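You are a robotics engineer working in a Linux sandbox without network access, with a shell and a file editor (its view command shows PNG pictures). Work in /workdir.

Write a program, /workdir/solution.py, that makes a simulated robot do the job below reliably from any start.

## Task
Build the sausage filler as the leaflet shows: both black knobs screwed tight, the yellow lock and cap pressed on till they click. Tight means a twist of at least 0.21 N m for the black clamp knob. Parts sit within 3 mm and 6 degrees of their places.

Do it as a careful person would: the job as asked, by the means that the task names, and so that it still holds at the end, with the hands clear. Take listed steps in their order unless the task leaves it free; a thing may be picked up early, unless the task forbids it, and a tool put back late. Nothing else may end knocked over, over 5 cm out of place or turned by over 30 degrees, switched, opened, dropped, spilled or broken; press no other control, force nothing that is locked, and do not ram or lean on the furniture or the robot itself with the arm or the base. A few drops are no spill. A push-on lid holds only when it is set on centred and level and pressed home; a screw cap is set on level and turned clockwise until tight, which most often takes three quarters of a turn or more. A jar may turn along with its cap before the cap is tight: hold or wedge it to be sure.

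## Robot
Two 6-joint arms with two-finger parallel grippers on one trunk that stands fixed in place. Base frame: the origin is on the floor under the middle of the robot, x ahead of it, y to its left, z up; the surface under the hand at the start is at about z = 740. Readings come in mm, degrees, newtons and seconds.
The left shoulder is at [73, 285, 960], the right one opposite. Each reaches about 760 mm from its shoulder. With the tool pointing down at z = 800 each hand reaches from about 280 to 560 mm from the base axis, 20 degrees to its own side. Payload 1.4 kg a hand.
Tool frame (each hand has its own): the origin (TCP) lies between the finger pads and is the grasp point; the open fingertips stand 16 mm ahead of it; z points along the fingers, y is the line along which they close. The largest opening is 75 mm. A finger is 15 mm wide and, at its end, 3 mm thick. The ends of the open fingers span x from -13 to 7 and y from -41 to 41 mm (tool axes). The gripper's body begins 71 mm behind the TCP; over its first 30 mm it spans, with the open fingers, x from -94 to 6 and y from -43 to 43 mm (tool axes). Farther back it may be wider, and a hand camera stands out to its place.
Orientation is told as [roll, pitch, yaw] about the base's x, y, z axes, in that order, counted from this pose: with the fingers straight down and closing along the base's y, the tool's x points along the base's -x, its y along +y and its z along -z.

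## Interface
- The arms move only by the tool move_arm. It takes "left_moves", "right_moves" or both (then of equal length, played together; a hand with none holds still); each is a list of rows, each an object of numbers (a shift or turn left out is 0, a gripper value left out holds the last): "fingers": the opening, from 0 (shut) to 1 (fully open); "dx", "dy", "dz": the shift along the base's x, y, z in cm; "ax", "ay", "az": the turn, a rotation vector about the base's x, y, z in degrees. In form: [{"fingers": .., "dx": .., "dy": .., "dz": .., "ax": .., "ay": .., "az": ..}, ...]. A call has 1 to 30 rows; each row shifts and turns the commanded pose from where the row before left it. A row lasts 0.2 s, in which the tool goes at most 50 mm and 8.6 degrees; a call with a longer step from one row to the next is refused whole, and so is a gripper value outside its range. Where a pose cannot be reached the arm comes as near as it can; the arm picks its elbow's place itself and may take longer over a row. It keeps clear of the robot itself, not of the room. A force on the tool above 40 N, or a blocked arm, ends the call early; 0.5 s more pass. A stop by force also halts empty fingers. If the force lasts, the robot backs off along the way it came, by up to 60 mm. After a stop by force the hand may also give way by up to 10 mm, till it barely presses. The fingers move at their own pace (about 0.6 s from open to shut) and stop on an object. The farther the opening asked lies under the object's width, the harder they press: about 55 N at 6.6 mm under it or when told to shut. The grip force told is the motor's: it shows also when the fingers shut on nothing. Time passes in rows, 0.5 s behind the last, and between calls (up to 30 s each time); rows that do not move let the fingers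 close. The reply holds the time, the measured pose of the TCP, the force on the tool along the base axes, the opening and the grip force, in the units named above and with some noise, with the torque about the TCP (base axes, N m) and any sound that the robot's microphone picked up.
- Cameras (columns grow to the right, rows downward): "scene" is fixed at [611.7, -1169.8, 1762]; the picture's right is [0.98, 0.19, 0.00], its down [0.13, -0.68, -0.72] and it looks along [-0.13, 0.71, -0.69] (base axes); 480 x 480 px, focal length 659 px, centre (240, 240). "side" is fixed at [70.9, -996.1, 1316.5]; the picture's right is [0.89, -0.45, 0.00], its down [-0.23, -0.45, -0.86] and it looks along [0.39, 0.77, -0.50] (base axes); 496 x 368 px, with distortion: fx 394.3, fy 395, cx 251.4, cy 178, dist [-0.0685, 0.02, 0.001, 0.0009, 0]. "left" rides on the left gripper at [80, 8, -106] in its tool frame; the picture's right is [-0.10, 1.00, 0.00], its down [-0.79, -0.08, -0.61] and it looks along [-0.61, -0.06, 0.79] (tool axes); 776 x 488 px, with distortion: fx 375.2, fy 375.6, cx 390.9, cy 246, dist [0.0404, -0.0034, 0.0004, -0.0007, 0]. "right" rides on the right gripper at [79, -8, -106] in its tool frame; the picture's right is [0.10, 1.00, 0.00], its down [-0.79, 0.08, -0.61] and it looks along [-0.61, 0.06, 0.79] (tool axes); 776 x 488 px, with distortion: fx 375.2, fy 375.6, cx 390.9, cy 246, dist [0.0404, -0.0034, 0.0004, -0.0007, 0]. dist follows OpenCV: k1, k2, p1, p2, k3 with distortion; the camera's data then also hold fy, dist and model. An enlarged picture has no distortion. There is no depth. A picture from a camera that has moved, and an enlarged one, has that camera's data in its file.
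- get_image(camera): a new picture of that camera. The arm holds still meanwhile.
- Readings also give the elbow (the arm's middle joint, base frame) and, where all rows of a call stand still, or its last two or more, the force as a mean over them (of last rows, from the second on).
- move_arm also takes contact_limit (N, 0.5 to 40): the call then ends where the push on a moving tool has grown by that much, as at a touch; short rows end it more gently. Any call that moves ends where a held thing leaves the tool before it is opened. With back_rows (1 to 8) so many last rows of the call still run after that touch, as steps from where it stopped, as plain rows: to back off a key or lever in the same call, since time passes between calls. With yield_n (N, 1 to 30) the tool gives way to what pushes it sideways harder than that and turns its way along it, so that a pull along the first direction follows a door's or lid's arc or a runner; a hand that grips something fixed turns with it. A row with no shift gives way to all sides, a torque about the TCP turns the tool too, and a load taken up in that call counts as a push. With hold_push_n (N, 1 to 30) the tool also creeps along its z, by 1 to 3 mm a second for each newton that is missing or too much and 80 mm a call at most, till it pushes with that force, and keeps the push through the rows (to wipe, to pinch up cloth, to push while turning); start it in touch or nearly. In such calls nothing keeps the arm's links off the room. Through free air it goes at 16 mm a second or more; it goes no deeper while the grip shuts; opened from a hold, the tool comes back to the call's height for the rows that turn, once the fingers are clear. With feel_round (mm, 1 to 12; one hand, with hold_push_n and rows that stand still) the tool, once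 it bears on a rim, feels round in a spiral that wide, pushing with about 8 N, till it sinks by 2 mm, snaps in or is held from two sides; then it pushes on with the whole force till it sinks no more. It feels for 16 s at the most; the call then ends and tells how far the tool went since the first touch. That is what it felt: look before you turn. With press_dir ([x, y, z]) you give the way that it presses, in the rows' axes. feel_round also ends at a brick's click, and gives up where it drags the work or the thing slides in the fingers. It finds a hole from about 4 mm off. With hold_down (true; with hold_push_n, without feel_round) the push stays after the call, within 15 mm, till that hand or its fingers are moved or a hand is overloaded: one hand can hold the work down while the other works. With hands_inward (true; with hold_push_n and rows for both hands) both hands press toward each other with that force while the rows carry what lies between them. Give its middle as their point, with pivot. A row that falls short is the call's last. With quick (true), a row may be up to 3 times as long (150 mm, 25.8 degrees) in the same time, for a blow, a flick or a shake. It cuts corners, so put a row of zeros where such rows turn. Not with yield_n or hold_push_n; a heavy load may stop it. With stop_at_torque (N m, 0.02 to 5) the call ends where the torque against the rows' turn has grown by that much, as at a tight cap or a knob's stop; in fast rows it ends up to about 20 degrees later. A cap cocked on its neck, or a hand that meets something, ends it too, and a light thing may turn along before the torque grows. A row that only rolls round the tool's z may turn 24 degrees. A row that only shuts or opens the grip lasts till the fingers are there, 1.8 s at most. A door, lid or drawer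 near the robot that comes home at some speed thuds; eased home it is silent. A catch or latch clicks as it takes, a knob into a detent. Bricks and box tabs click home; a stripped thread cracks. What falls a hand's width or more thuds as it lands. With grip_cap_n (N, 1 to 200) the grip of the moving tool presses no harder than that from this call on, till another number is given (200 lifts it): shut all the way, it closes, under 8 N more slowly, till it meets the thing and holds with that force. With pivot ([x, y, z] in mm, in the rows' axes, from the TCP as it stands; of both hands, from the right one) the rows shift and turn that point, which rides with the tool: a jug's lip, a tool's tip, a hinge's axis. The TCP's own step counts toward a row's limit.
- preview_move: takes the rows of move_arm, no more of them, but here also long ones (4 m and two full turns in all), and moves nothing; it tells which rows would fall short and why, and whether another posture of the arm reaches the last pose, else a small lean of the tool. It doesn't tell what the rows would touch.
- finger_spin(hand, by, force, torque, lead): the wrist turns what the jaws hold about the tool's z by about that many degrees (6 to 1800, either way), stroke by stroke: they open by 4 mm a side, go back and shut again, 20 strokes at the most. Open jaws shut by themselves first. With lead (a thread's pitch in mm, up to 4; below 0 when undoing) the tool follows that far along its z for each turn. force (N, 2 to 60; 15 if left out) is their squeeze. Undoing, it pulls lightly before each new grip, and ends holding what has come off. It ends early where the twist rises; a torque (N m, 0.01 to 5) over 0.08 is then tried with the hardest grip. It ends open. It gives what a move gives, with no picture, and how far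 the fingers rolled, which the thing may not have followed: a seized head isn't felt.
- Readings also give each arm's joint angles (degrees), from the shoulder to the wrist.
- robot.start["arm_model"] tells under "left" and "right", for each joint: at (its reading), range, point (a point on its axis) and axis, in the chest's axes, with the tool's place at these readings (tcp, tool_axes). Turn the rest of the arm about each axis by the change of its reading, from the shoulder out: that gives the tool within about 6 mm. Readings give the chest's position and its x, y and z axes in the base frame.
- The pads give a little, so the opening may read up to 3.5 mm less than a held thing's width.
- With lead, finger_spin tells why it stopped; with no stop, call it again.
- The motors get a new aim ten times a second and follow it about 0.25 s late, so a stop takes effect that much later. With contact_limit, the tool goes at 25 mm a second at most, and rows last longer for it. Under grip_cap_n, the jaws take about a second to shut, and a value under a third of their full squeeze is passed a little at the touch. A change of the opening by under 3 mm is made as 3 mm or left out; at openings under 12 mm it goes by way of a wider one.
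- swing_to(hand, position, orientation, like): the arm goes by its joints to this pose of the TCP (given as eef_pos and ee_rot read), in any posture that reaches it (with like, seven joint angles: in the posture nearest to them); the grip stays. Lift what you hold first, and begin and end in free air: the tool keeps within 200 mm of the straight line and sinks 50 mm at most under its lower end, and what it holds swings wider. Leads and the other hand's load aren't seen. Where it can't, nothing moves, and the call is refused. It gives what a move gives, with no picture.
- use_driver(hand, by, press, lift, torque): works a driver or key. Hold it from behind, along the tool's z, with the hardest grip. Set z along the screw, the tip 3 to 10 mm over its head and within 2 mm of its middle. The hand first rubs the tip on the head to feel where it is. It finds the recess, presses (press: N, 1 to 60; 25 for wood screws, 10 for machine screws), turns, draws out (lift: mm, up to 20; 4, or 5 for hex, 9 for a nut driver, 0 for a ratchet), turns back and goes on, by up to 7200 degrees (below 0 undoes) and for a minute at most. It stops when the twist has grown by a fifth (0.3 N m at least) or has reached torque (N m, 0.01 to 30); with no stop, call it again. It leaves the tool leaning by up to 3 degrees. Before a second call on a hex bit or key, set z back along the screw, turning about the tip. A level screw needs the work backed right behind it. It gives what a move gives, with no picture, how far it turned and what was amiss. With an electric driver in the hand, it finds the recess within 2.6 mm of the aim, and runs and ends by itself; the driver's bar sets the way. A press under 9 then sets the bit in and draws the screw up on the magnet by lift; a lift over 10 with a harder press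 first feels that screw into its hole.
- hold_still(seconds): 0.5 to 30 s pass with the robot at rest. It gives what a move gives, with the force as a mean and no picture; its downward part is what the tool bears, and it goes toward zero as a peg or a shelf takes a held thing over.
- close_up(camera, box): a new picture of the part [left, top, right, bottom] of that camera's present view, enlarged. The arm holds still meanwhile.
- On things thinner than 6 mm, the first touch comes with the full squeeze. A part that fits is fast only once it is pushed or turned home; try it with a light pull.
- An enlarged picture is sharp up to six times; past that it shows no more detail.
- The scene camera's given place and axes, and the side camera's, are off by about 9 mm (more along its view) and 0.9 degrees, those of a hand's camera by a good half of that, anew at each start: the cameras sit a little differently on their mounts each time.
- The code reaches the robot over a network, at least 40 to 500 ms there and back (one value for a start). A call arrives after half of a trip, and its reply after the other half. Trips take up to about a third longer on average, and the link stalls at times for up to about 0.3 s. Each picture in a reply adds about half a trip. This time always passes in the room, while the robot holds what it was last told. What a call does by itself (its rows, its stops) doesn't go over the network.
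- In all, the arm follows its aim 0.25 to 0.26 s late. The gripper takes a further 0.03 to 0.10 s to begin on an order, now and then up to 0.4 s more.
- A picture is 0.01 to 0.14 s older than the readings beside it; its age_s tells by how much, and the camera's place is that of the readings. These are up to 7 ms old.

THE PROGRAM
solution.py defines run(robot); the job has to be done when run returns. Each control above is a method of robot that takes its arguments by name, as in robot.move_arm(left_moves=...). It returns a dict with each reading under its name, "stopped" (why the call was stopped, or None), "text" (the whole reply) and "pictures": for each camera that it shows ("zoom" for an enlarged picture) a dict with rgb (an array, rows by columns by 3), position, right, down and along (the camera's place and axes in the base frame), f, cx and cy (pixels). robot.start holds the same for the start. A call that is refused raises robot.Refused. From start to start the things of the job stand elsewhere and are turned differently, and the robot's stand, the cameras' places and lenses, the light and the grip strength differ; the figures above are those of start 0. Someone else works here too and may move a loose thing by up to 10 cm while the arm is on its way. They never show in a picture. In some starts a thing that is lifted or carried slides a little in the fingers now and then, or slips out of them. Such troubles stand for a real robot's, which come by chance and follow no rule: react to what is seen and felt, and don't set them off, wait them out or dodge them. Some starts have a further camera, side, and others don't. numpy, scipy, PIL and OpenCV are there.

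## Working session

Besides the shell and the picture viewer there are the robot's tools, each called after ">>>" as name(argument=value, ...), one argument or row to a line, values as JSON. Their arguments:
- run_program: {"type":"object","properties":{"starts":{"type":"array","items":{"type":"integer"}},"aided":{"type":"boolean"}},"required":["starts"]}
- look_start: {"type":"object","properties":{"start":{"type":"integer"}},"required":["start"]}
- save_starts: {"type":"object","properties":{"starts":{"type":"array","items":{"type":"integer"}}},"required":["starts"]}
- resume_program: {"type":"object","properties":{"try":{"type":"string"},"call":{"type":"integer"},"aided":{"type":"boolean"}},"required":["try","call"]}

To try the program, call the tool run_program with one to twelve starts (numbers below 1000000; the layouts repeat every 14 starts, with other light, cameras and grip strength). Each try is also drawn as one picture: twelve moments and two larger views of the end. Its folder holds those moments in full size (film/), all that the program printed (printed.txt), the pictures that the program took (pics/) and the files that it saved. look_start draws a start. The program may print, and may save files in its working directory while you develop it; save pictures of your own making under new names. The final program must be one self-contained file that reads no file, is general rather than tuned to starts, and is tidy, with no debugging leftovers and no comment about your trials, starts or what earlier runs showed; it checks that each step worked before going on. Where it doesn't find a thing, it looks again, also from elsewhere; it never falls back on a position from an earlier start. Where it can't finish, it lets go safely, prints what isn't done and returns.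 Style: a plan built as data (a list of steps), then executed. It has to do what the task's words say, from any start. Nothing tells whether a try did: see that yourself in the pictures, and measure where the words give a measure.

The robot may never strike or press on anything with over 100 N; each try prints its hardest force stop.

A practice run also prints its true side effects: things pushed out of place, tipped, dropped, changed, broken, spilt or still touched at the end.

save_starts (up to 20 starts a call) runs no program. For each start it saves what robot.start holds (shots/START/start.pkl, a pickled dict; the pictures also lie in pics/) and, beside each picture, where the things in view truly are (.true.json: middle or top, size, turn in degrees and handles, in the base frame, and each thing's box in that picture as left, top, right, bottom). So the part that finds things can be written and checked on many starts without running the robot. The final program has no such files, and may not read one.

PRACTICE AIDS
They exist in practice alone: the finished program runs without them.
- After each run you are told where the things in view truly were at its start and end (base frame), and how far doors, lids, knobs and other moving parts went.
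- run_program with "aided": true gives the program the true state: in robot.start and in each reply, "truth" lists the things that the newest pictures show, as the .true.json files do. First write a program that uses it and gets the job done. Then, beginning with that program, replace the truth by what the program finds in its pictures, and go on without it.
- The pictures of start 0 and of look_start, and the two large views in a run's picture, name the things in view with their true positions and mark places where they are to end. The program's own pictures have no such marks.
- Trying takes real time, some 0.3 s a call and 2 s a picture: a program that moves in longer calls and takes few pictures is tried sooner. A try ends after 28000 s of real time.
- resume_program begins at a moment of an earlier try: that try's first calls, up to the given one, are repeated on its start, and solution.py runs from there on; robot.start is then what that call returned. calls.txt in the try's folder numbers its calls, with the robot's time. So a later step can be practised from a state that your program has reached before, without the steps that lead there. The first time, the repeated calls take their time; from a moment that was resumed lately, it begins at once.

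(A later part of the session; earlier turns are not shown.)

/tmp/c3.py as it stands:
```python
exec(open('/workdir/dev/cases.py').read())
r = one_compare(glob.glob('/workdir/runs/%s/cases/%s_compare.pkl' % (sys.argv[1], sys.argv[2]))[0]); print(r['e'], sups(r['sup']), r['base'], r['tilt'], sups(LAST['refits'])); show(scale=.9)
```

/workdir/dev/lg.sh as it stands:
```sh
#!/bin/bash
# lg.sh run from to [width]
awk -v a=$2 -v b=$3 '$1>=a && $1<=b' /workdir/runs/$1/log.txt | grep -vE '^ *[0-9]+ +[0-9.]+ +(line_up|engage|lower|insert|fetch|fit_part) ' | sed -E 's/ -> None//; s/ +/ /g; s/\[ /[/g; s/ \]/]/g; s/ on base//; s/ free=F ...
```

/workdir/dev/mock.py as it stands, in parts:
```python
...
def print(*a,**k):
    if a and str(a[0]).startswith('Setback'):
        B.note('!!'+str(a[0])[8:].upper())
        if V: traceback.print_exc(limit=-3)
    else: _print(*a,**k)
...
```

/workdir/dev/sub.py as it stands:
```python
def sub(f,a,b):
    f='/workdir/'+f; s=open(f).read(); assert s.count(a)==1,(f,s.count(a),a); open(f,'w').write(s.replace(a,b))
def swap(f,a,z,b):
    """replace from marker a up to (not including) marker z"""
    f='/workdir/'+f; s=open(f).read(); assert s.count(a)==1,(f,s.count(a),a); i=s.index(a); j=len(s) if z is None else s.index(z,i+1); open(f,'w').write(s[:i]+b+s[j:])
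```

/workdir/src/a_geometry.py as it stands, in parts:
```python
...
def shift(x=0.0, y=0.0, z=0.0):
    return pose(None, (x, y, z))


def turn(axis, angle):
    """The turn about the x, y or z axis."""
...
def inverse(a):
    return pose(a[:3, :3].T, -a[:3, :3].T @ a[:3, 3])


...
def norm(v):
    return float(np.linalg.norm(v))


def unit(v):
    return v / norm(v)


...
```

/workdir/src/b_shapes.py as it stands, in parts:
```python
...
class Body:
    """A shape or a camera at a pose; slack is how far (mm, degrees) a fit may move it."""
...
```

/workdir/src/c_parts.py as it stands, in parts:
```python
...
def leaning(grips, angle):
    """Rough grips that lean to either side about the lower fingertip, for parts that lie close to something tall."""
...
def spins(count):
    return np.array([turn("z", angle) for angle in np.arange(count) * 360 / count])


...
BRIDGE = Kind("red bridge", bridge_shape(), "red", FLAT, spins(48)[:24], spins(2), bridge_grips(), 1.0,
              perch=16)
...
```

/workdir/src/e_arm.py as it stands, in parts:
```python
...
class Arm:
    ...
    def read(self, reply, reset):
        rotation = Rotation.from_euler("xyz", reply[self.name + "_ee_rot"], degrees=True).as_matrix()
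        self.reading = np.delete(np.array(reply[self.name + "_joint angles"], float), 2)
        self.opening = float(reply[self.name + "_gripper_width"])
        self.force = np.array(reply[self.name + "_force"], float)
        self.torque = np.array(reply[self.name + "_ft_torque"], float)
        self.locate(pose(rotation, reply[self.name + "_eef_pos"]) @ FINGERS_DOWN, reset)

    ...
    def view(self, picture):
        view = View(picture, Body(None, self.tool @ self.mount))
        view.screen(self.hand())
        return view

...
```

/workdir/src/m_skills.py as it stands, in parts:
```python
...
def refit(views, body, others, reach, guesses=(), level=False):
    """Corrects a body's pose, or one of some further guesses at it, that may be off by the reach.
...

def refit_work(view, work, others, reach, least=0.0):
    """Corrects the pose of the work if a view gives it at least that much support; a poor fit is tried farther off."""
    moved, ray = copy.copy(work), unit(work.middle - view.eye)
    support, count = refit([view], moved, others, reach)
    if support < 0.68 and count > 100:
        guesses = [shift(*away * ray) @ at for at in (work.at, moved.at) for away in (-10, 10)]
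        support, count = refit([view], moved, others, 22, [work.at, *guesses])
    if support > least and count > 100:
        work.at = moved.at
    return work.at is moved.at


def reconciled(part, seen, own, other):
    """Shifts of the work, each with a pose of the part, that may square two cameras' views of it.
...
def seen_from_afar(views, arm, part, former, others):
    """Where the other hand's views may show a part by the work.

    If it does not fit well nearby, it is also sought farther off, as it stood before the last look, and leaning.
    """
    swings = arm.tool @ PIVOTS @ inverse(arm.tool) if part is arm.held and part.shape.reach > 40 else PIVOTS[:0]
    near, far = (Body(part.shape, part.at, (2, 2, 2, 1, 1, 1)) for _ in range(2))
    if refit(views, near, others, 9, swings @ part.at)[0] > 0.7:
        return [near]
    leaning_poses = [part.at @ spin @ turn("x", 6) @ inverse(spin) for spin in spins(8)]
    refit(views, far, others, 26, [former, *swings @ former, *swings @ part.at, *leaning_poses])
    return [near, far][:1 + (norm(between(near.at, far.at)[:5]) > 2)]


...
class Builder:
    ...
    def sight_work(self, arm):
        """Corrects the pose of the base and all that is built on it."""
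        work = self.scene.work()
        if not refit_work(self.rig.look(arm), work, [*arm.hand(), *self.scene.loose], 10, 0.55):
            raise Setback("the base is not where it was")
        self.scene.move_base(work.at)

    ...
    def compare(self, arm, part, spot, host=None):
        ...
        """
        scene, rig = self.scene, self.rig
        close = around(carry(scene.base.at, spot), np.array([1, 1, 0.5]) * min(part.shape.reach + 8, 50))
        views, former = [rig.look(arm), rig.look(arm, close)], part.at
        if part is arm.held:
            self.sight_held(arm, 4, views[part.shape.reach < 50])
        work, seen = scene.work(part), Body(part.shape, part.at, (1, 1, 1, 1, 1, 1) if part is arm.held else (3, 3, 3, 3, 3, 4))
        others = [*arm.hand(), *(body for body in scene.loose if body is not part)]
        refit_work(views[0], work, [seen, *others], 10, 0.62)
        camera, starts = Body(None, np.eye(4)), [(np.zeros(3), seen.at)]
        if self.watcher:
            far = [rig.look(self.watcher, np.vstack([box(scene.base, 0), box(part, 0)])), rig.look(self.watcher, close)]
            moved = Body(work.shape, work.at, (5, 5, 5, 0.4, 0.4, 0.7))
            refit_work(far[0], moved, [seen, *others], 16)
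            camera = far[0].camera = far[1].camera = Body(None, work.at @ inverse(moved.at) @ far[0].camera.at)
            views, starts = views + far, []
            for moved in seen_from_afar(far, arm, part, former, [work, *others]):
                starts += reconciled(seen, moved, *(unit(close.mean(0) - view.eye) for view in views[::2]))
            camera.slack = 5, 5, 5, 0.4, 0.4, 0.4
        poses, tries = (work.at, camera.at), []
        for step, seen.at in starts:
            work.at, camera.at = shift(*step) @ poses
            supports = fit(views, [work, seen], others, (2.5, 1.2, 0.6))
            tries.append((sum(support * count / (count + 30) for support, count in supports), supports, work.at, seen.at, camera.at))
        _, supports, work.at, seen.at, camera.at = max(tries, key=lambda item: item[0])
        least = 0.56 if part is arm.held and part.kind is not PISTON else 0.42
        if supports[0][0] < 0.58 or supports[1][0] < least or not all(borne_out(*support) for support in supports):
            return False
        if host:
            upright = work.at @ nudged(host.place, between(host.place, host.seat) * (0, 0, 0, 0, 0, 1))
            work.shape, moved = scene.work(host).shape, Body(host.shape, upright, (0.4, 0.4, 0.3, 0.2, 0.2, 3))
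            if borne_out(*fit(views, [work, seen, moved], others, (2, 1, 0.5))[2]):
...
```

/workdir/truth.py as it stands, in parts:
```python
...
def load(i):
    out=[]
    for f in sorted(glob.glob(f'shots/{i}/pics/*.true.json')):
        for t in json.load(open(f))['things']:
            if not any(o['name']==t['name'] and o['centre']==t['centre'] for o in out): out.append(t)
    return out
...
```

```bash
cd /workdir; cat > /tmp/w1.py <<'E'
import pickle, numpy as np
np.set_printoptions(precision=1, suppress=True, linewidth=200)
R = pickle.load(open('/tmp/w0.pkl', 'rb'))
def tag(f): return f.split('/')[-3].replace('_start', '/') + ':' + f.split('/')[-1][:4]
print(np.percentile([r['s'] for r in R], [1, 5, 25, 50]), np.percentile([r['n'] for r in R], [1, 5, 25, 50]))
for r in R:
    if r['s'] < 0.64 or np.abs(r['e'][:3]).max() > 8: print(tag(r['f']), r['kind'][:6], 's0 %.2f' % r['s0'][0], r['e0'][:3], '1st %.2f' % r['first'][0], r['first'][2][:3], '2nd %.2f/%d' % (r['s'], r['n']), r['e'][:3])
E
python3 /tmp/w1.py; grep -h "=look_round" runs/04[136]_*/log.txt | sed -E 's/.*base err (\[[^]]*\]).*/\1/' | awk '{printf "%s,%s,%s  ", $1 $2, $3, $4}' | cut -c1-1500
```

```text
[0.  0.5 0.7 0.7] [  0.   26.9 125.  214. ]
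046/42:0270 barrel s0 0.56 [ 2.9 -3.3  0.3] 1st 0.64 [ 4.1 -4.6  0.3] 2nd 0.64/50 [ 4.1 -4.6  0.3]
046/42:0278 barrel s0 0.38 [ 3.4 -3.9  1.6] 1st 0.59 [ 4.  -3.7  0.6] 2nd 0.59/82 [ 4.  -3.7  0.6]
046/42:0320 piston s0 0.00 [ 3.9 -1.   0.9] 1st 0.00 [ 3.9 -1.   0.9] 2nd 0.00/0 [ 3.9 -1.   0.9]
046/42:0326 piston s0 0.00 [ 4.7 -1.8  1.6] 1st 0.00 [ 4.7 -1.8  1.6] 2nd 0.00/0 [ 4.7 -1.8  1.6]
046/42:0339 piston s0 0.00 [ 4.1 -2.9  1.5] 1st 0.00 [ 4.1 -2.9  1.5] 2nd 0.00/0 [ 4.1 -2.9  1.5]
046/42:0383 red br s0 0.00 [ 2.2 -2.7  1. ] 1st 0.00 [ 2.2 -2.7  1. ] 2nd 0.00/0 [ 2.2 -2.7  1. ]
046/42:0405 red br s0 0.55 [ 2.8 -3.2  0.6] 1st 0.64 [ 2.8 -3.   0.4] 2nd 0.64/123 [ 2.8 -3.1  0.4]
046/42:0697 black  s0 0.46 [ 2.7 -0.   1.2] 1st 0.63 [3.8 0.5 0.2] 2nd 0.63/589 [3.8 0.5 0.2]
046/42:0709 black  s0 0.29 [2.4 1.  0.8] 1st 0.64 [ 3.9 -0.4 -0.1] 2nd 0.64/540 [ 4.1 -0.4 -0.2]
046/43:0382 barrel s0 0.07 [-3.4  7.5 -1. ] 1st 0.81 [-0.8  6.5  8.4] 2nd 0.81/34 [-0.8  6.5  8.4]
046/43:0388 barrel s0 0.15 [-3.4  7.5 -1. ] 1st 0.91 [-0.8  6.9  8.7] 2nd 0.91/34 [-0.8  6.9  8.7]
046/43:0401 barrel s0 0.15 [-7.8  2.8  2.9] 1st 0.85 [-1.6  6.7  9.5] 2nd 0.85/6 [-1.6  6.7  9.5]
046/43:0415 barrel s0 0.25 [-5.6  1.1  2. ] 1st 0.58 [-0.7  3.1  4.7] 2nd 0.58/26 [-0.7  3.1  4.7]
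046/43:0502 red br s0 0.18 [1.  0.2 0.3] 1st 0.51 [1.4 4.2 2. ] 2nd 0.52/133 [1.1 4.7 1.8]
046/43:0512 red br s0 0.31 [1.2 1.9 0.4] 1st 0.56 [3.6 0.8 4.1] 2nd 0.57/173 [3.6 0.6 4.2]
046/43:0531 red br s0 0.47 [1.1 5.9 1.6] 1st 0.62 [1.1 4.2 2.2] 2nd 0.63/193 [1.2 4.2 2.3]
046/43:0999 hand w s0 0.21 [-1.   6.7  0. ] 1st 0.62 [3.2 3.4 1.1] 2nd 0.63/342 [3.2 3.7 1. ]
046/43:1064 hand w s0 0.30 [2.8 4.8 0.9] 1st 0.63 [ 4.   4.2 -0.9] 2nd 0.64/235 [ 3.8  4.5 -0.7]
046/43:1175 yellow s0 0.39 [2.9 4.6 0.5] 1st 0.61 [2.7 3.5 0.9] 2nd 0.62/489 [2.7 3.9 0.9]
046/43:1180 yellow s0 0.37 [2.7 3.1 1.6] 1st 0.58 [2.6 3.2 0.9] 2nd 0.61/483 [3.7 4.8 0.4]
046/43:1194 yellow s0 0.41 [2.1 2.6 1.6] 1st 0.61 [2.6 2.2 1.5] 2nd 0.62/392 [2.6 2.6 1.5]
046/44:0276 piston s0 0.00 [ 3.8 -0.6  0.1] 1st 0.00 [ 3.8 -0.6  0.1] 2nd 0.00/0 [ 3.8 -0.6  0.1]
046/44:0317 piston s0 0.30 [-2.9 -4.6 -0.1] 1st 0.54 [ 1.8 -5.7  3.6] 2nd 0.63/103 [ 3.8 -2.9  2.1]
046/44:0473 washer s0 0.30 [ 0.6 -2.6  2. ] 1st 0.59 [ 1.7 -3.   1. ] 2nd 0.61/166 [ 3.1 -2.1 -0.2]
046/44:0483 washer s0 0.52 [ 1.1 -3.6  1.8] 1st 0.58 [ 1.2 -2.8  1.2] 2nd 0.58/160 [ 1.2 -2.5  1.2]
046/44:0551 washer s0 0.14 [-1.3  9.4  0. ] 1st 0.31 [ 0.7  0.1 -5.2] 2nd 0.61/691 [ 0.2 -2.2 -1.7]
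046/44:0557 washer s0 0.14 [-1.3  9.4  0. ] 1st 0.32 [ 2.   0.2 -4.8] 2nd 0.61/651 [ 0.7 -1.8  0. ]
046/44:0563 washer s0 0.15 [-1.3  9.4  0. ] 1st 0.32 [ 2.1  0.4 -4.9] 2nd 0.63/658 [ 0.9 -1.9 -0.8]
046/45:0345 piston s0 0.34 [2.3 0.1 1.2] 1st 0.63 [ 2.6 -0.5  1.1] 2nd 0.63/58 [ 2.6 -0.5  1.1]
046/45:0409 red br s0 0.38 [ 0.8 -0.1 -0.4] 1st 0.63 [ 0.2  0.6 -1.2] 2nd 0.63/113 [ 0.3  0.4 -1.3]
046/45:0531 black  s0 0.41 [0.4 0.5 0.6] 1st 0.59 [ 1.3 -0.7  1.2] 2nd 0.60/660 [ 1.4 -0.8  1.1]
046/45:0536 black  s0 0.48 [ 1.6 -0.8  0.4] 1st 0.60 [ 1.5 -1.2  0.9] 2nd 0.61/653 [ 1.6 -1.4  0.9]
046/45:0545 black  s0 0.32 [ 1.5 -1.2  0.3] 1st 0.56 [ 1.2 -0.6  0.7] 2nd 0.60/614 [ 1.4 -0.6  0.6]
046/45:0693 black  s0 0.42 [0.2 1.4 1.2] 1st 0.60 [-0.2  1.   1.2] 2nd 0.62/257 [0.2 1.3 1. ]
046/46:0266 yellow s0 0.29 [ 0.6 -2.8  0.1] 1st 0.61 [1.9 1.3 0.8] 2nd 0.63/417 [2.1 2.  1.1]
046/46:0421 piston s0 0.34 [-1.4  3.4 -2.2] 1st 0.61 [-1.6  2.4  7.5] 2nd 0.61/34 [-1.6  2.4  7.5]
046/46:0486 red br s0 0.19 [-4.6  6.4  1.1] 1st 0.39 [-5.2  1.4  4.9] 2nd 0.39/52 [-5.2  1.4  4.9]
046/46:0493 red br s0 0.24 [-4.6  6.4  1.1] 1st 0.32 [-2.7  9.3 -0.1] 2nd 0.32/60 [-2.7  9.3 -0.1]
046/46:0499 red br s0 0.26 [-4.6  6.4  1.1] 1st 0.35 [-2.5  9.6  0.5] 2nd 0.35/61 [-2.5  9.6  0.5]
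046/46:0517 red br s0 0.11 [-2.5  7.4  1. ] 1st 0.17 [-2.2  7.5  0.3] 2nd 0.17/62 [-2.2  7.5  0.3]
046/46:0523 red br s0 0.15 [-2.5  7.4  1. ] 1st 0.18 [-2.7  7.4  0.8] 2nd 0.18/62 [-2.7  7.4  0.8]
046/46:0586 red br s0 0.00 [-1.   2.1  0. ] 1st 0.00 [-1.   2.1  0. ] 2nd 0.00/0 [-1.   2.1  0. ]
046/46:0593 red br s0 0.00 [ 2.4 -2.4  1.3] 1st 0.00 [ 2.4 -2.4  1.3] 2nd 0.00/0 [ 2.4 -2.4  1.3]
046/46:0741 washer s0 0.19 [ 4.1 -4.1  0.6] 1st 0.60 [1.8 0.7 0.6] 2nd 0.62/553 [1.5 1.1 0.7]
046/46:0746 washer s0 0.31 [1.5 0.2 1.8] 1st 0.55 [ 1.5  0.8 -0.1] 2nd 0.61/511 [0.6 1.3 0.1]
046/46:0759 washer s0 0.43 [1.2 1.1 0.7] 1st 0.59 [1.4 1.2 0.4] 2nd 0.61/517 [1.1 1.5 0.5]
046/46:0959 black  s0 0.20 [ 2.1 -1.8  0.1] 1st 0.59 [1.6 2.1 1.1] 2nd 0.63/508 [1.  2.4 1.2]
046/46:0964 black  s0 0.29 [0.9 1.7 1.9] 1st 0.60 [1.8 1.9 0.9] 2nd 0.63/498 [1.4 2.4 1. ]
046/46:0973 black  s0 0.26 [1.1 3.  1.2] 1st 0.61 [2.6 2.5 0.3] 2nd 0.64/440 [2.3 2.9 0.4]
046/46:1139 yellow s0 0.34 [1.2 1.9 1.7] 1st 0.58 [2.  1.7 1. ] 2nd 0.59/740 [1.9 2.  1. ]
046/46:1144 yellow s0 0.36 [ 2.  -0.7  2.5] 1st 0.58 [2.3 1.3 0.9] 2nd 0.58/735 [2.1 1.7 0.9]
046/46:1157 yellow s0 0.39 [2.1 1.3 2.2] 1st 0.63 [2.4 1.5 1. ] 2nd 0.64/636 [2.3 1.7 1.1]
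046/48:0376 piston s0 0.00 [1.6 3.6 0. ] 1st 0.00 [1.6 3.6 0. ] 2nd 0.00/0 [1.6 3.6 0. ]
046/48:0404 piston s0 0.28 [-4.8  7.5  6.3] 1st 0.46 [-2.4 11.3  9.9] 2nd 0.46/137 [-2.5 11.4  9.9]
046/48:0447 red br s0 0.30 [ 4.2 -0.9 -0.3] 1st 0.58 [ 4.5 -0.1 -1.5] 2nd 0.59/131 [ 4.8 -0.  -1.6]
046/48:0471 red br s0 0.31 [ 4.1 -1.3 -0.3] 1st 0.58 [ 3.  -0.8 -0.7] 2nd 0.58/249 [ 3.  -0.8 -0.7]
046/48:0510 washer s0 0.28 [ 3.  -1.5 -0.8] 1st 0.58 [ 2.5 -0.6 -1. ] 2nd 0.59/157 [ 2.4 -0.7 -0.7]
046/48:0532 washer s0 0.41 [ 2.8 -1.  -0.5] 1st 0.63 [ 2.4 -0.9 -0.5] 2nd 0.63/144 [ 2.4 -0.9 -0.5]
046/48:0821 black  s0 0.57 [ 2.7 -0.8 -0.4] 1st 0.64 [ 2.8 -0.3 -1. ] 2nd 0.64/596 [ 2.8 -0.3 -1. ]
046/48:0960 hand w s0 0.43 [ 1.6 -0.7 -1.4] 1st 0.63 [ 3.1 -0.6 -2.1] 2nd 0.64/149 [ 3.1 -0.6 -2.1]
046/48:0990 hand w s0 0.51 [ 3.6 -0.8  0.2] 1st 0.64 [ 3.4 -1.4 -0.8] 2nd 0.64/130 [ 3.5 -1.5 -0.9]
046/48:1477 hand w s0 0.38 [ 4.5  0.4 -0.2] 1st 0.61 [ 3.5 -0.4 -1.4] 2nd 0.62/209 [ 3.9 -0.5 -1.5]
046/50:0394 piston s0 0.00 [ 2.5 -1.6  1. ] 1st 0.00 [ 2.5 -1.6  1. ] 2nd 0.00/0 [ 2.5 -1.6  1. ]
046/50:0404 piston s0 0.14 [-4.1  6.  -3.4] 1st 0.38 [-2.5  6.2 -3.6] 2nd 0.38/6 [-2.5  6.2 -3.6]
046/50:0422 piston s0 0.00 [-6.3  9.4 -0.2] 1st 0.00 [-6.3  9.4 -0.2] 2nd 0.00/0 [-6.3  9.4 -0.2]
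046/50:0440 piston s0 0.00 [-6.  11.1 -4.1] 1st 0.00 [-6.  11.1 -4.1] 2nd 0.00/0 [-6.  11.1 -4.1]
046/50:0460 piston s0 0.00 [-6.3 11.7 -4.5] 1st 0.00 [-6.3 11.7 -4.5] 2nd 0.00/0 [-6.3 11.7 -4.5]
046/50:0475 piston s0 0.00 [-7.  11.5 -3.4] 1st 0.00 [-7.  11.5 -3.4] 2nd 0.00/0 [-7.  11.5 -3.4]
046/50:0495 piston s0 0.21 [-9.1 12.6 -3. ] 1st 0.29 [-8.8 11.8 -3.6] 2nd 0.42/125 [0.7 6.6 4.3]
046/50:0521 red br s0 0.35 [-9.  11.3 -3.8] 1st 0.36 [-8.8 11.7 -3.6] 2nd 0.36/94 [-8.8 11.7 -3.6]
046/50:0624 washer s0 0.56 [ 1.2 -0.6 -0.1] 1st 0.61 [ 1.5 -0.5 -0.2] 2nd 0.62/631 [ 1.6 -0.4 -0.2]
046/50:0637 washer s0 0.54 [ 1.5 -0.6  0.2] 1st 0.63 [ 1.1 -0.3 -0.5] 2nd 0.63/666 [ 1.  -0.2 -0.5]
046/50:1129 hand w s0 0.50 [ 1.7  0.3 -0.4] 1st 0.64 [ 1.7 -0.3 -0.6] 2nd 0.64/244 [ 1.8 -0.3 -0.6]
046/51:0453 piston s0 0.25 [-5.3  7.4  3.2] 1st 0.53 [1.9 9.5 9.6] 2nd 0.53/60 [1.9 9.5 9.6]
046/51:0464 piston s0 0.19 [-6.3 12.7  6.9] 1st 0.51 [ 1.5 13.5 12.4] 2nd 0.51/55 [ 1.5 13.5 12.4]
046/51:0477 piston s0 0.11 [-3.   9.7  3.7] 1st 0.55 [0.3 8.1 3.9] 2nd 0.55/49 [0.3 8.1 3.9]
046/51:0546 red br s0 0.51 [1.5 2.6 4.9] 1st 0.61 [2.2 1.8 0.9] 2nd 0.61/45 [2.2 1.8 0.9]
046/51:0690 washer s0 0.37 [1.2 1.8 0.5] 1st 0.61 [ 0.4  3.  -0.6] 2nd 0.63/675 [ 0.5  3.2 -0.6]
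046/51:0695 washer s0 0.50 [ 0.1  3.  -0.1] 1st 0.62 [ 0.9  3.4 -0.6] 2nd 0.64/674 [ 0.9  3.6 -0.5]
046/51:1116 hand w s0 0.40 [ 0.2  2.4 -0.7] 1st 0.63 [ 0.8  1.6 -0.8] 2nd 0.64/207 [ 0.8  1.7 -0.9]
046/51:1133 hand w s0 0.25 [ 0.6  2.8 -0. ] 1st 0.58 [ 2.1  2.  -1.8] 2nd 0.61/214 [ 1.3  1.9 -0.8]
046/53:0324 barrel s0 0.28 [ 3.3 -1.5 -0.2] 1st 0.63 [ 3.6 -2.  -1. ] 2nd 0.63/86 [ 3.6 -2.  -1. ]
046/53:0465 red br s0 0.32 [ 2.3 -0.9 -0.7] 1st 0.60 [ 1.4 -1.2 -1.1] 2nd 0.61/274 [ 1.4 -1.1 -1. ]
046/54:0271 yellow s0 0.50 [ 2.7 -1.5 -0.6] 1st 0.63 [ 2.9 -1.6 -0.2] 2nd 0.63/329 [ 3.  -1.4 -0.2]
046/54:0437 piston s0 0.00 [ 1.9 -2.  -0.5] 1st 0.00 [ 1.9 -2.  -0.5] 2nd 0.00/0 [ 1.9 -2.  -0.5]
046/54:0459 piston s0 0.29 [-3.6 -3.9 -3.1] 1st 0.61 [-3.4 -1.3  0.8] 2nd 0.61/28 [-3.4 -1.3  0.8]
046/55:0444 piston s0 0.21 [ 5.3  3.9 -1.3] 1st 0.60 [2.1 0.3 1.5] 2nd 0.60/37 [2.1 0.3 1.5]
046/55:0483 piston s0 0.48 [-3.1  3.9  3.1] 1st 0.60 [-2.4  4.6  3.1] 2nd 0.60/28 [-2.4  4.6  3.1]
046/55:0497 piston s0 0.39 [0.7 8.8 4.4] 1st 0.63 [-2.8  3.8  4.5] 2nd 0.63/31 [-2.8  3.8  4.5]
046/55:0517 piston s0 0.27 [-4.2 11.2  7.4] 1st 0.39 [-2.9 11.9  8.7] 2nd 0.41/120 [-2.8 11.7  8.8]
046/55:0521 piston s0 0.30 [-4.2 11.2  7.4] 1st 0.40 [-3.2 12.2  8.5] 2nd 0.40/117 [-3.2 11.9  8.6]
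046/55:0542 piston s0 0.35 [-2.   7.6  6.5] 1st 0.49 [-1.5  8.6  6.9] 2nd 0.49/90 [-1.5  8.6  6.9]
046/55:0577 red br s0 0.23 [-2.1  7.   6.5] 1st 0.64 [-2.4  9.4 17.1] 2nd 0.64/32 [-2.4  9.4 17.1]
046/55:0603 red br s0 0.36 [ 6.6  1.7 -0.5] 1st 0.62 [6.7 1.7 2.6] 2nd 0.62/20 [6.7 1.7 2.6]
046/55:0609 red br s0 0.51 [6.8 0.1 0. ] 1st 0.58 [6.2 0.  0.7] 2nd 0.58/26 [6.2 0.  0.7]
046/55:0618 red br s0 0.47 [7.1 0.3 0.3] 1st 0.60 [ 7.1 -0.5 -0.3] 2nd 0.60/81 [ 7.1 -0.5 -0.3]
046/55:0641 red br s0 0.28 [6.1 1.  0.5] 1st 0.58 [ 6.6  0.9 -0.9] 2nd 0.60/201 [ 6.9  1.1 -0.9]
046/55:0661 red br s0 0.29 [ 6.5  0.8 -0.4] 1st 0.58 [ 6.5  0.1 -0.8] 2nd 0.59/195 [ 6.7  0.3 -0.7]
046/55:0682 washer s0 0.25 [ 6.5  0.1 -0.5] 1st 0.62 [ 5.7  0.2 -1.3] 2nd 0.62/144 [ 5.8 -0.3 -1. ]
046/55:0698 washer s0 0.32 [ 6.1  0.2 -0.1] 1st 0.65 [ 5.3 -0.  -1.4] 2nd 0.64/147 [ 5.4  0.  -1.4]
046/55:0718 washer s0 0.30 [ 5.3  0.2 -0.9] 1st 0.61 [ 3.   1.4 -0.7] 2nd 0.63/520 [ 3.   1.5 -0.4]
046/55:0723 washer s0 0.55 [2.8 1.2 0.1] 1st 0.62 [ 2.8  1.4 -0.4] 2nd 0.63/500 [ 2.7  1.5 -0.3]
046/55:0735 washer s0 0.49 [2.4 1.5 0.5] 1st 0.58 [ 3.   1.5 -0.4] 2nd 0.61/566 [ 5.5  2.1 -2.7]
046/55:0933 black  s0 0.25 [ 4.3 -0.6 -0.7] 1st 0.59 [ 2.4  2.  -0.5] 2nd 0.61/602 [ 2.7  2.1 -0.4]
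046/55:0940 black  s0 0.46 [ 2.6  2.  -0.4] 1st 0.60 [ 3.3  1.5 -0.4] 2nd 0.61/584 [ 3.5  1.6 -0.2]
046/55:0951 black  s0 0.49 [4.  1.4 0.2] 1st 0.55 [ 4.6  1.5 -0.3] 2nd 0.57/579 [ 6.1  1.9 -1.7]
046/55:1138 hand w s0 0.36 [ 4.4  1.  -0.2] 1st 0.64 [ 4.9  0.1 -0.2] 2nd 0.64/161 [ 5.   0.  -0.3]
046/55:1175 yellow s0 0.53 [ 4.   0.  -0.7] 1st 0.63 [ 3.8 -0.1  0.4] 2nd 0.63/423 [ 3.9 -0.1  0.4]
046/55:1183 yellow s0 0.49 [ 3.9 -0.4  0.7] 1st 0.63 [3.8 0.  0.9] 2nd 0.64/406 [ 4.  -0.   0.9]
[0.22.3,0.,0.  [1.1,0.1,0.  [1.7,1.5,0.  [1.6,-2.4,0.  [-0.4-0.,0.,0.  [0.1,-1.,0.  [-0.7,-5.3,0.  [-0.71.7,0.,0.  [-3.5-2.1,0.,0.  [-2.73.4,0.,0.  [4.,-2.5,0.  [-0.5-5.7,0.,0.  [1.8,0.,0.  [1.61.8,0.,0.  [0.62.7,0.,0.  [2.2,0.4,0.  [1.3,3.3,0.  [1.21.5,0.,0.  [-0.51.3,0.,0.  [1.5,-3.,0.  [20.5,-48.5,0.  [-0.9,-3.2,0.  [-0.2-3.8,0.,0.  [0.2,-7.8,0.  [-0.7,-3.5,0.  [-2.4-0.3,0.,0.  [0.20.9,0.,0.  [-1.6.7,0.,0.  [-1.39.4,0.,0.  [1.5,0.2,0.  [-1.2.1,0.,0.  [1.63.6,0.,0.  [2.51.2,0.,0.  [5.4,1.2,0.  [-0.7-4.2,0.,0.  [0.9,2.7,0.  [-1.60.6,0.,0.  [-1.41.4,0.,0.  [-1.61.1,0.,0.  [0.5,1.9,0.  [-1.81.3,0.,0.  [0.1,0.3,0.  [0.7,0.5,0.  
```

```bash
cd /workdir; python3 - <<'E'
exec(open('dev/sub.py').read())
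sub('src/m_skills.py', "refit_work(views[0], work, [seen, *others], 10, 0.62)", "refit_work(views[0], work, [seen, *others], 10)")
sub('src/m_skills.py', "*self.scene.loose], 10, 0.55):", "*self.scene.loose], 10):")
sub('src/m_skills.py', "refit_work(far[0], moved, [seen, *others], 16)", "refit_work(far[0], moved, [seen, *others], 16, 0)")
sub('src/m_skills.py', "def refit_work(view, work, others, reach, least=0.0):", "def refit_work(view, work, others, reach, least=0.55):")
E
dev/lg.sh 046_start46 465 527 200 | grep -v "swing_to\|drive\|settle" | head -40; export OMP_NUM_THREADS=1 OPENBLAS_NUM_THREADS=1; rm -f /tmp/m.png; python3 /tmp/c3.py 046_start44 0551; python3 /tmp/c3.py 046_start46 0493
```

```text
 465 915.2 let_go right  40.00 
 466 915.2 sight right red bridge 16 -> True sup 0.80/113 err [2.4 -8.9 0.3] est [388.5 -447 4] true [371.5 -439.7 5] tilt 0.0/0 yaw -41.4/-41.0
 466 915.2 take red bridge Move(right tilt 53->53 cost 8.5)
 470 920.1 sight right red bridge 16 -> True sup 0.72/110 err [4.4 -10.5 0.4] est [391 -447.6 4.2] true [371.5 -439.7 5] tilt 0.0/0 yaw -41.4/-41.0
 471 922.9 glide right [510.2 -536.7 769.7] -> True miss [0.6 -0.8 -0.3 0 -0 -0.1] F [-5 1 3]
 472 922.9 sight right red bridge 5 -> True sup 0.54/155 err [4 -9.3 -0] est [390.1 -446.8 3.8] true [371.5 -439.7 5] tilt 0.0/0 yaw -40.8/-41.0
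 472 922.9 grasp right red bridge  40.00
 473 925.4 glide right [509.9 -535.4 753.3] 6 -> True miss [-2 0 -4.4 0.2 0.8 -0.2] F [-4 2 5]
 479 934.2 sight_held right 6 -> True sup 0.72/32 open 43.5 err [6.6 -13 0.5] tilt 6.6
 479 934.2 =take -> True opening 43.5
 483 945.8 sight_held right 8 -> True sup 0.71/32 open 43.5 err [15 -5.3 0.7] tilt 0.9
 486 955.5 watch right [0 0 238.2] 83 left
 488 955.5 sight_held right 4 <<run_path>.View object at 0x7fe6358091d0> -> True sup 0.70/32 open 43.5 err [14.5 -4.5 0.7] tilt 0.8
 490 955.5 compare right red bridge [0 0 238.2] -> False sup 0.49/773 0.39/557 true [-20.3 5.4 250] relerr [22.3 -2.9 -0.4] base [-4.6 6.4 1.1 -0.5] tilt 0.8/5 yaw 0.2/-2
 491 963.8 glide right [346 37.6 1000.9] 4 -> True miss [-1.3 -0.1 2.3 -0.7 0.3 -0.5] F [3 11 1]
 495 966.8 sight_held right 4 <<run_path>.View object at 0x7fe61d917750> -> True sup 0.70/33 open 43.5 err [15.1 -2.8 1] tilt 2.1
 497 966.8 compare right red bridge [0 0 238.2] piston -> False sup 0.49/780 0.40/564 true [-22.6 3.2 245] relerr [21.6 -0.2 -0.1] base [-4.6 6.4 1.1 -0.5] tilt 2.1/5 yaw 1.6/-2
 499 979.8 watch right [0 0 238.2] 69 left
 501 979.8 sight_held right 4 <<run_path>.View object at 0x7fe6358098d0> -> True sup 0.67/34 open 43.5 err [15.6 -3.8 0.7] tilt 2.2
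 503 979.8 compare right red bridge [0 0 238.2] piston -> True sup 0.79/643 0.52/505 0.57/146 true [-23.9 3.7 246] relerr [19.6 -2.1 0.9] base [-2.5 7.4 1 -0.3] tilt 5.8/5 yaw 0.4/-2
 509 999.5 dip miss [0.6 -0.8 -6.8 -1 0.5 -0.1] dq [0.11, 0.26, 0.1, -0.29, 0.01, -0.03] F [-2 -2 2]
 510 1005.9 stir right [0.6 1 169.2] offset [6.6 -1.8 68.9 -0.8 -2.1 0.5] F [-3 -6 1]
 511 1008.2 dip miss [-0.4 0.3 -6 -0.6 0.4 -0] dq [-0.03, 0.11, -0.17, 0.05, 0.11, -0.07] F [-3 -7 -1]
 512 1010.5 dip miss [0.3 -0.9 0.3 -1 -0.3 0] dq [-0.13, -1.25, 0.73, -0.97, -0.72, -0.09] F [1 10 1]
 519 1021.5 sight_held right 4 <<run_path>.View object at 0x7fe61d917550> -> True sup 0.73/32 open 43.5 err [15.2 -5.6 1] tilt 6.2
 521 1021.5 compare right red bridge [0 0 238.2] piston -> False sup 0.50/717 0.41/519 true [-19.5 3.6 244] relerr [21.2 -4.2 0.1] base [-2.5 7.4 1 -0.3] tilt 6.2/2 yaw -0.2/-2
 523 1034.5 watch right [0 0 238.2] 69 left
 525 1034.5 sight_held right 4 <<run_path>.View object at 0x7fe61fd6a8d0> -> True sup 0.75/32 open 43.5 err [15.6 -5.9 1.1] tilt 6.2
 527 1034.5 compare right red bridge [0 0 238.2] piston -> False sup 0.75/719 0.34/636 true [-19.5 3.6 244] relerr [21.7 -4.2 0.1] base [-2.5 7.4 1 -0.3] tilt 6.2/2 yaw -0.2/-2
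 527 1034.5 !!!! Setback: the red bridge cannot be made out over the base engage < insert < fit_part < do
 527 1034.5 back_out
[-1.1  0.8  0. ] 0.69/1800 0.78/316 [-0.1 -2.1 -1.  -0.3] (0.6, 1) 0.81/82 0.31/697 0.61/691 0.80/759 0.86/166
[21.6 -0.2 -0.1] 0.79/767 0.54/547 [-4.6  6.4  1.1 -0.5] (2.1, 5) 0.70/33 0.32/60 0.57/562 0.81/563 0.47/251 0.67/276
```

View /tmp/m.png

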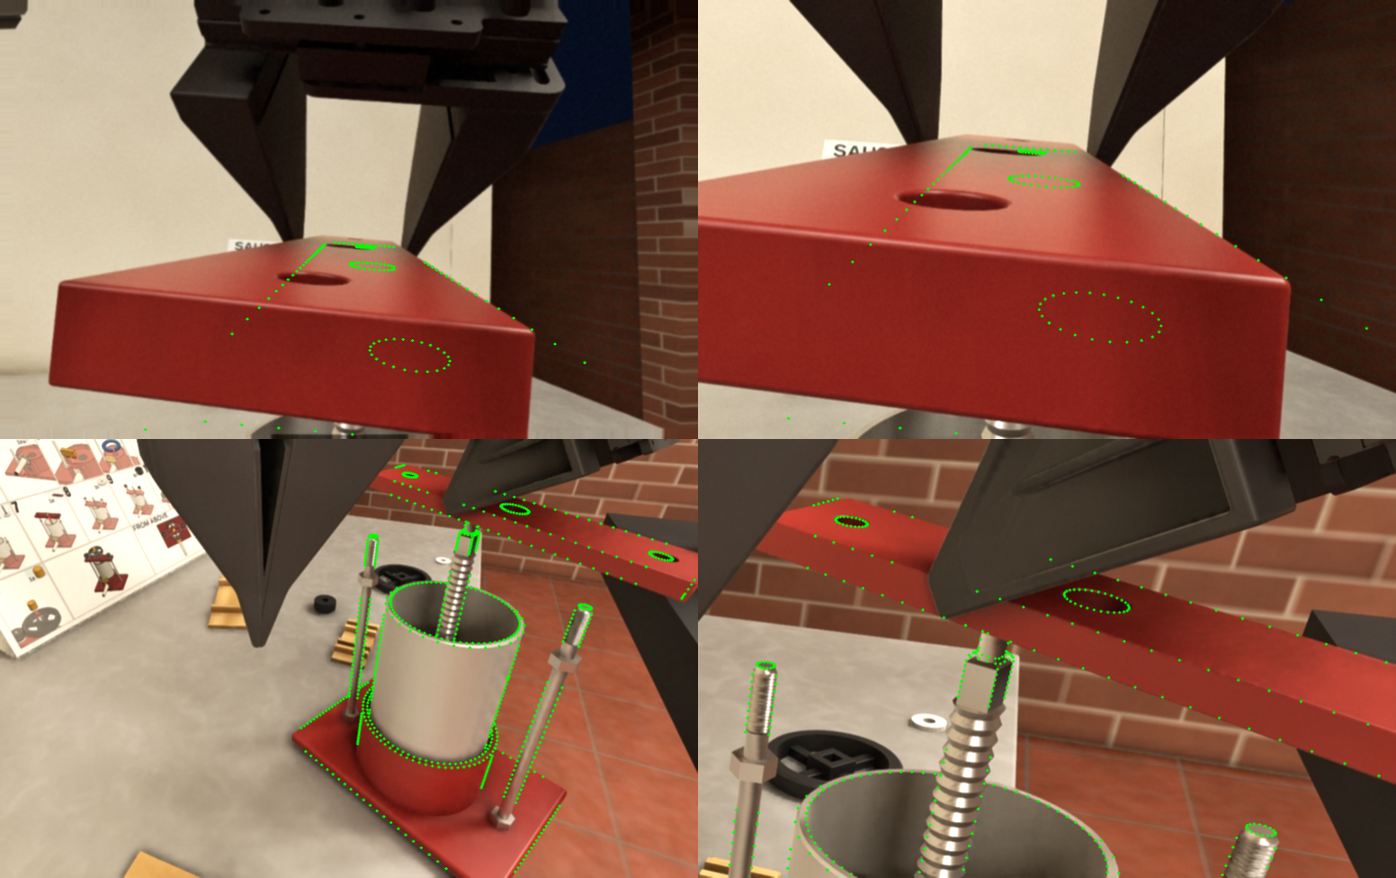

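```bash
cd /workdir; python3 - <<'E'
exec(open('dev/sub.py').read())
sub('src/m_skills.py', '''            views, starts = views + far, []
            for moved in seen_from_afar(far, arm, part, former, [work, *others]):
                starts += reconciled(seen, moved, *(unit(close.mean(0) - view.eye) for view in views[::2]))
''', '''            views, starts = views + far, []
            rays = [unit(close.mean(0) - view.eye) for view in views[::2]]
            for moved in seen_from_afar(far, arm, part, former, [work, *others]):
                starts += reconciled(seen, moved, *rays)
                if part is arm.held and norm(moved.middle - seen.middle) > 9:
                    slipped = Body(part.shape, moved.at, (3, 3, 3, 3, 3, 3))
                    refit(views[:1], slipped, [work, *others], 12, [shift(*away * rays[1]) @ moved.at for away in (-6, 6)])
                    starts += reconciled(slipped, moved, *rays)
''')
E
export OMP_NUM_THREADS=1 OPENBLAS_NUM_THREADS=1; for c in 0486 0493 0499 0517 0523; do python3 /tmp/c3.py 046_start46 $c; done
```

```text
[22.3 -2.9 -0.4] 0.71/798 0.55/548 [-4.6  6.4  1.1 -0.5] (0.8, 5) 0.70/32 0.39/52 0.58/567 0.81/571 0.49/240 0.49/240
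[-0.3 -1.1 -0.7] 0.79/766 0.67/512 [-5.4  4.9  1.7  0.1] (5.7, 5) 0.70/33 0.32/60 0.57/562 0.81/563 0.47/251 0.67/276 0.50/117
[-0.2  0.5 -0.2] 0.79/759 0.66/497 [-7.3  4.3  0.9  0. ] (5.7, 5) 0.67/34 0.35/61 0.53/577 0.83/579 0.39/158 0.65/271 0.51/117
[21.2 -4.2  0.1] 0.60/824 0.52/516 [-2.5  7.4  1.  -0.3] (6.2, 2) 0.73/32 0.17/62 0.50/576 0.83/578 0.51/210 0.51/210
[ 0.8 -2.1 -1.9] 0.75/739 0.62/578 [-1.9  3.2  3.4  0.5] (2.1, 2) 0.75/32 0.18/62 0.77/582 0.37/339 0.59/331 0.52/132
```

```bash
cd /workdir; python3 - <<'E'
exec(open('dev/sub.py').read())
sub('src/m_skills.py', '''    If it does not fit well nearby, it is also sought farther off, as it stood before the last look, and leaning.''', '''    If it does not fit well nearby, it is also sought farther off, as it stood before the last look, slid and leaning.''')
sub('src/m_skills.py', '''    leaning_poses = [part.at @ spin @ turn("x", 6) @ inverse(spin) for spin in spins(8)]
    refit(views, far, others, 26, [former, *swings @ former, *swings @ part.at, *leaning_poses])''', '''    slid = [at @ shift(x) for x in (-16, 16) for at in swings @ part.at if part.kind is BRIDGE]
    leaning_poses = [part.at @ spin @ turn("x", 6) @ inverse(spin) for spin in spins(8)]
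    refit(views, far, others, 26, [former, *swings @ former, *swings @ part.at, *slid, *leaning_poses])''')
E
export OMP_NUM_THREADS=1 OPENBLAS_NUM_THREADS=1; for c in 0486 0517; do python3 /tmp/c3.py 046_start46 $c; done; dev/lg.sh 046_start48 1290 1395 170 | grep -v "swing_to\|drive\|settle\|sight_held\|inspect" | head -50;  dev/lg.sh 046_start53 700 716 170 | grep -v "swing_to\|drive\|settle"
```

```text
[-0.3 -1.3 -1. ] 0.80/774 0.71/498 [-11.1   7.1   1.7  -0.3] (5.1, 5) 0.70/32 0.39/52 0.58/567 0.81/571 0.49/240 0.82/272 0.56/119
[-0.  -0.1 -0.4] 0.78/757 0.70/507 [-6.2  4.4  2.8  0.1] (1.9, 2) 0.73/32 0.17/62 0.50/576 0.83/578 0.51/210 0.70/277 0.60/120
1290 2804.6 dip miss [-0.1 -0.6 1.4 -0 -0.3 0] dq [-0.0, -0.82, -0.12, 0.06, -0.17, 0.06] F [3 2 -2]
1296 2808 compare right hand wheel [0 0 228] piston -> True sup 0.73/1629 0.77/808 0.68/74 true [-0.8 -0.6 240] relerr [-1 -0.2 -0.7] base [3.6 -1 -0 0.5] tilt 1.2/1 yaw 
1299 2820 dip miss [0.3 0.2 -3.8 -0.4 0.4 -0.1] dq [-0.04, 1.07, -0.0, 0.02, -0.13, -0.1] F [-6 -3 -1]
1300 2826.6 stir right [-0.7 0.5 212] offset [-0.5 3.4 12.8 -0.1 -0.2 0.2] F [-7 -6 0]
1301 2828.4 dip miss [-0.2 0.3 -3.5 -0.2 0.4 0.1] dq [-0.05, 0.07, -0.25, 0.19, 0.02, 0.07] F [-2 -3 0]
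1302 2830.9 dip miss [0.8 -1.9 0 -0 -0.1 -0] dq [0.26, -0.99, -0.17, 0.1, -0.01, 0.26] F [4 2 -1]
1308 2834.3 compare right hand wheel [0 0 228] piston -> True sup 0.71/1611 0.78/804 0.61/74 true [-0.5 0.4 240] relerr [-0.9 -0.3 -0.1] base [4.3 -1.1 0.2 0.7] tilt 1.7/
1311 2846.3 dip miss [0.9 -0.3 -3.9 -0.3 0.6 -0.1] dq [0.12, 0.84, 0.15, -0.08, 0.06, 0.04] F [-5 -2 -1]
1312 2852.8 stir right [-0.5 -0.5 212] offset [-0.9 4.8 12.7 -0.3 0.1 0.2] F [-7 -6 -0]
1313 2855.7 dip miss [-0.1 -1 1.5 0.1 -0.4 0.1] dq [0.07, -0.74, -0.38, 0.26, -0.08, 0.15] F [1 0 -4]
1317 2865.1 watch right [0 0 228] 16 left
1321 2865.1 compare right hand wheel [0 0 228] piston -> True sup 0.72/1287 0.76/797 0.62/52 true [0.4 0.1 239] relerr [-1.4 -0.4 0.2] base [3.5 -0.9 -0.1 0.8] tilt 1.6/1
1324 2877.9 dip miss [1.1 -0.3 -3.9 -0.3 0.3 0.2] dq [0.07, 1.15, -0.04, 0.16, -0.03, 0.26] F [-5 -3 2]
1325 2884.5 stir right [-0.4 0.3 212] offset [-1.3 5.1 13.2 -0.4 -0 0.3] F [-7 -5 1]
1326 2886.3 dip miss [-1.1 -0.1 -4 -0.2 0.2 -0] dq [-0.09, 0.52, -0.96, 0.62, -0.06, -0.08] F [-6 -4 -1]
1327 2888.9 dip miss [-0.3 -0.2 2.7 0.3 -0.4 -0] dq [0.04, -0.52, -0.16, 0.13, 0.11, 0.01] F [6 3 0]
1333 2892.2 compare right hand wheel [0 0 228] piston -> True sup 0.73/1311 0.78/796 0.55/42 true [0.7 1 237] relerr [-1.7 -0.4 0.4] base [2.7 -0.6 -0.1 0.3] tilt 1.2/1 y
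1335 2901.6 dip miss [0.4 0.1 -3.3 -0.5 0.4 0.1] dq [-0.09, 0.71, 0.24, -0.2, -0.21, 0.06] F [-6 -4 1]
1336 2908.1 stir right [-0.2 0.1 212] offset [-1.1 3.3 12.9 -0.7 -0.1 -0] F [-7 -5 0]
1337 2909.9 dip miss [0.4 -0.2 -3.4 -0.1 0.4 0] dq [0.09, 0.03, -0.15, 0.15, 0.13, 0.1] F [-5 -4 -3]
1338 2912.5 dip miss [-0.7 -0.1 1.4 0.2 -0.3 -0] dq [-0.03, -0.64, -0.41, 0.28, 0.01, -0.08] F [2 0 -3]
1344 2915.9 compare right hand wheel [0 0 228] piston -> True sup 0.73/1276 0.78/792 0.61/42 true [0.3 3.2 238] relerr [-1.4 -0.5 0.3] base [3 -0 -0.1 0.5] tilt 1.1/1 yaw
1347 2927.1 dip miss [0.3 -0.2 -4 -0.3 0.5 0] dq [0.03, 0.99, -0.06, 0.04, -0.02, 0.08] F [-6 -3 -1]
1348 2933.7 stir right [-0.1 0.1 212] offset [-1.5 4.8 13.4 -0.4 0.2 0.3] F [-6 -5 0]
1349 2935.5 dip miss [0 0.1 -3.8 -0.3 0.5 -0] dq [-0.01, -0.05, -0.0, -0.05, 0.01, -0.02] F [-2 -2 1]
1350 2938 dip miss [-0.4 -0.3 -0.1 0.1 -0.1 0.1] dq [0.04, -0.84, -0.35, 0.22, 0.08, 0.09] F [4 2 0]
1356 2941.6 compare right hand wheel [0 0 228] piston -> True sup 0.72/1303 0.78/790 0.70/50 true [1.4 -0.2 236] relerr [-1.5 0.1 0.4] base [2.9 0.1 -0.4 0.3] tilt 1.4/1 
1359 2953.2 dip miss [0.3 0.6 -4.3 -0.3 0.5 0] dq [-0.06, 0.62, -0.04, 0.09, -0.02, -0.02] F [-6 -3 -0]
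1360 2959.8 stir right [-0.6 0.5 212] offset [-0.4 3.3 13 -0.7 -0.2 -0.1] F [-7 -5 0]
1361 2961.6 dip miss [-0.1 0.3 -3.5 -0 0.4 0.1] dq [0.03, 0.18, -0.38, 0.33, 0.2, 0.04] F [-6 -6 -3]
1362 2964.2 dip miss [-0.4 0.2 0.6 0.1 -0.1 -0] dq [-0.03, -0.93, -0.13, 0.08, 0.03, -0.09] F [3 1 -1]
1366 2975 watch right [0 0 228] 16 left
1370 2975 compare right hand wheel [0 0 228] piston -> True sup 0.73/1722 0.76/802 0.65/58 true [0.7 1 236] relerr [-0.6 -0.6 -0.5] base [3.5 -0.3 -0.3 0.3] tilt 1.6/1 ya
1373 2986.5 dip miss [0.8 0.1 -3.9 -0.3 0.4 -0.1] dq [0.03, 1.01, -0.05, 0.14, -0.06, -0.02] F [-8 -4 -2]
1374 2993.1 stir right [-0.8 1 212] offset [0.2 3.1 13 -0.6 -0 0.1] F [-7 -5 0]
1375 2994.9 dip miss [-0 0.2 -3.2 -0.2 0.4 0.1] dq [-0.02, 0.04, -0.1, 0.07, 0.03, 0.08] F [-7 -5 -2]
1376 2997.4 dip miss [-0 -0.9 -0.3 -0 0 0] dq [0.12, -1.04, -0.23, 0.11, 0.06, 0.16] F [6 2 2]
1382 3000.8 compare right hand wheel [0 0 228] piston -> True sup 0.72/1729 0.77/805 0.66/56 true [-0.5 0.4 237] relerr [-0.5 -0.2 0.6] base [3.6 0.1 -0 0] tilt 1.8/1 yaw
1385 3013.2 dip miss [0.7 -0.2 -3.7 -0.4 0.6 -0.2] dq [0.06, 0.62, 0.29, -0.23, -0.07, -0.09] F [-6 -3 1]
1386 3019.8 stir right [-0.8 0.9 212] offset [0 3.3 12.5 -0.9 -0.1 -0.1] F [-6 -6 0]
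1386 3019.8 =engage -> [-0.8 0.9 212] offset [-0.8 4.1 12.5 -0.9 -0.1 5.9]
1387 3022.4 glide right [411.3 -95.5 976.7] 5 force=[0 0 0] -> True miss [0.1 0.3 -13.1 -0 1.9 0.4] F [5 3 7]
1388 3024.7 glide right [412 -96.5 976.7] 5 force=[-0 -0 -3] -> True miss [0.6 -0.3 -11.3 -0 1.4 0.4] F [-8 -4 9]
1389 3027.1 glide right [412 -96.6 976.7] 5 force=[-0 -0 -6] -> True miss [0.9 -1 -10.6 0 1.3 0.3] F [-3 -2 16]
1390 3029.5 glide right [411.7 -96.3 976.7] 5 force=[-0 -0 -9] -> True miss [0.6 -0.6 -9.5 0.1 1.1 0.3] F [-4 -2 21]
1390 3029.5 =lower -> False offset [0.3 1.4 9.5 -0.4 -1.1 -0.3]
1391 3032.9 !!!! Setback: the hand wheel does not sit well fit_part < do
1391 3032.9 back_out
1395 3041.7 lay_down Move(right tilt 18->18 cost 1.7) [-3.7 0 24.8]
 704 1405.9 ! move_arm {'stop_at_torque': 0.22} stopped in row 12 (right hand): the torque grew by the amount asked; the commanded pose is now the measured one
 708 1411.7 wring right [427.5 -308 922.4] -> True Tz 0.67
 709 1413.2 glide right [423.7 -309.4 943.6] -> True miss [-0.1 0.1 -0 -0.1 0.1 -0.3] F [6 2 2]
 712 1419.2 #### checkpoint before step 14 cpu 182
 712 1419.2 do fit_part black knob
 712 1419.2 left_at_work fit_part black knob
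 712 1419.2 bring fit_part black knob
 712 1419.2 uncover Kind(name='black knob', shape=<<run_path>.Shape object at 0x
 712 1419.2 park black knob step=fit_part black knob
 712 1419.2 take black knob Move(right tilt 0->0 cost 5.2 rough)
 715 1426.5 sight right black knob 16 -> False sup 0.05/127 err [-9.1 60.9 2.5] est [257.2 -194.3 11.4] true [318.6 -171.3 8] tilt 0.0/0 yaw -75.0/-105.0
 715 1426.5 !!!! Setback: the black knob is not where it was take < park < fetch < bring < fit_part < do
 715 1426.5 back_out
```

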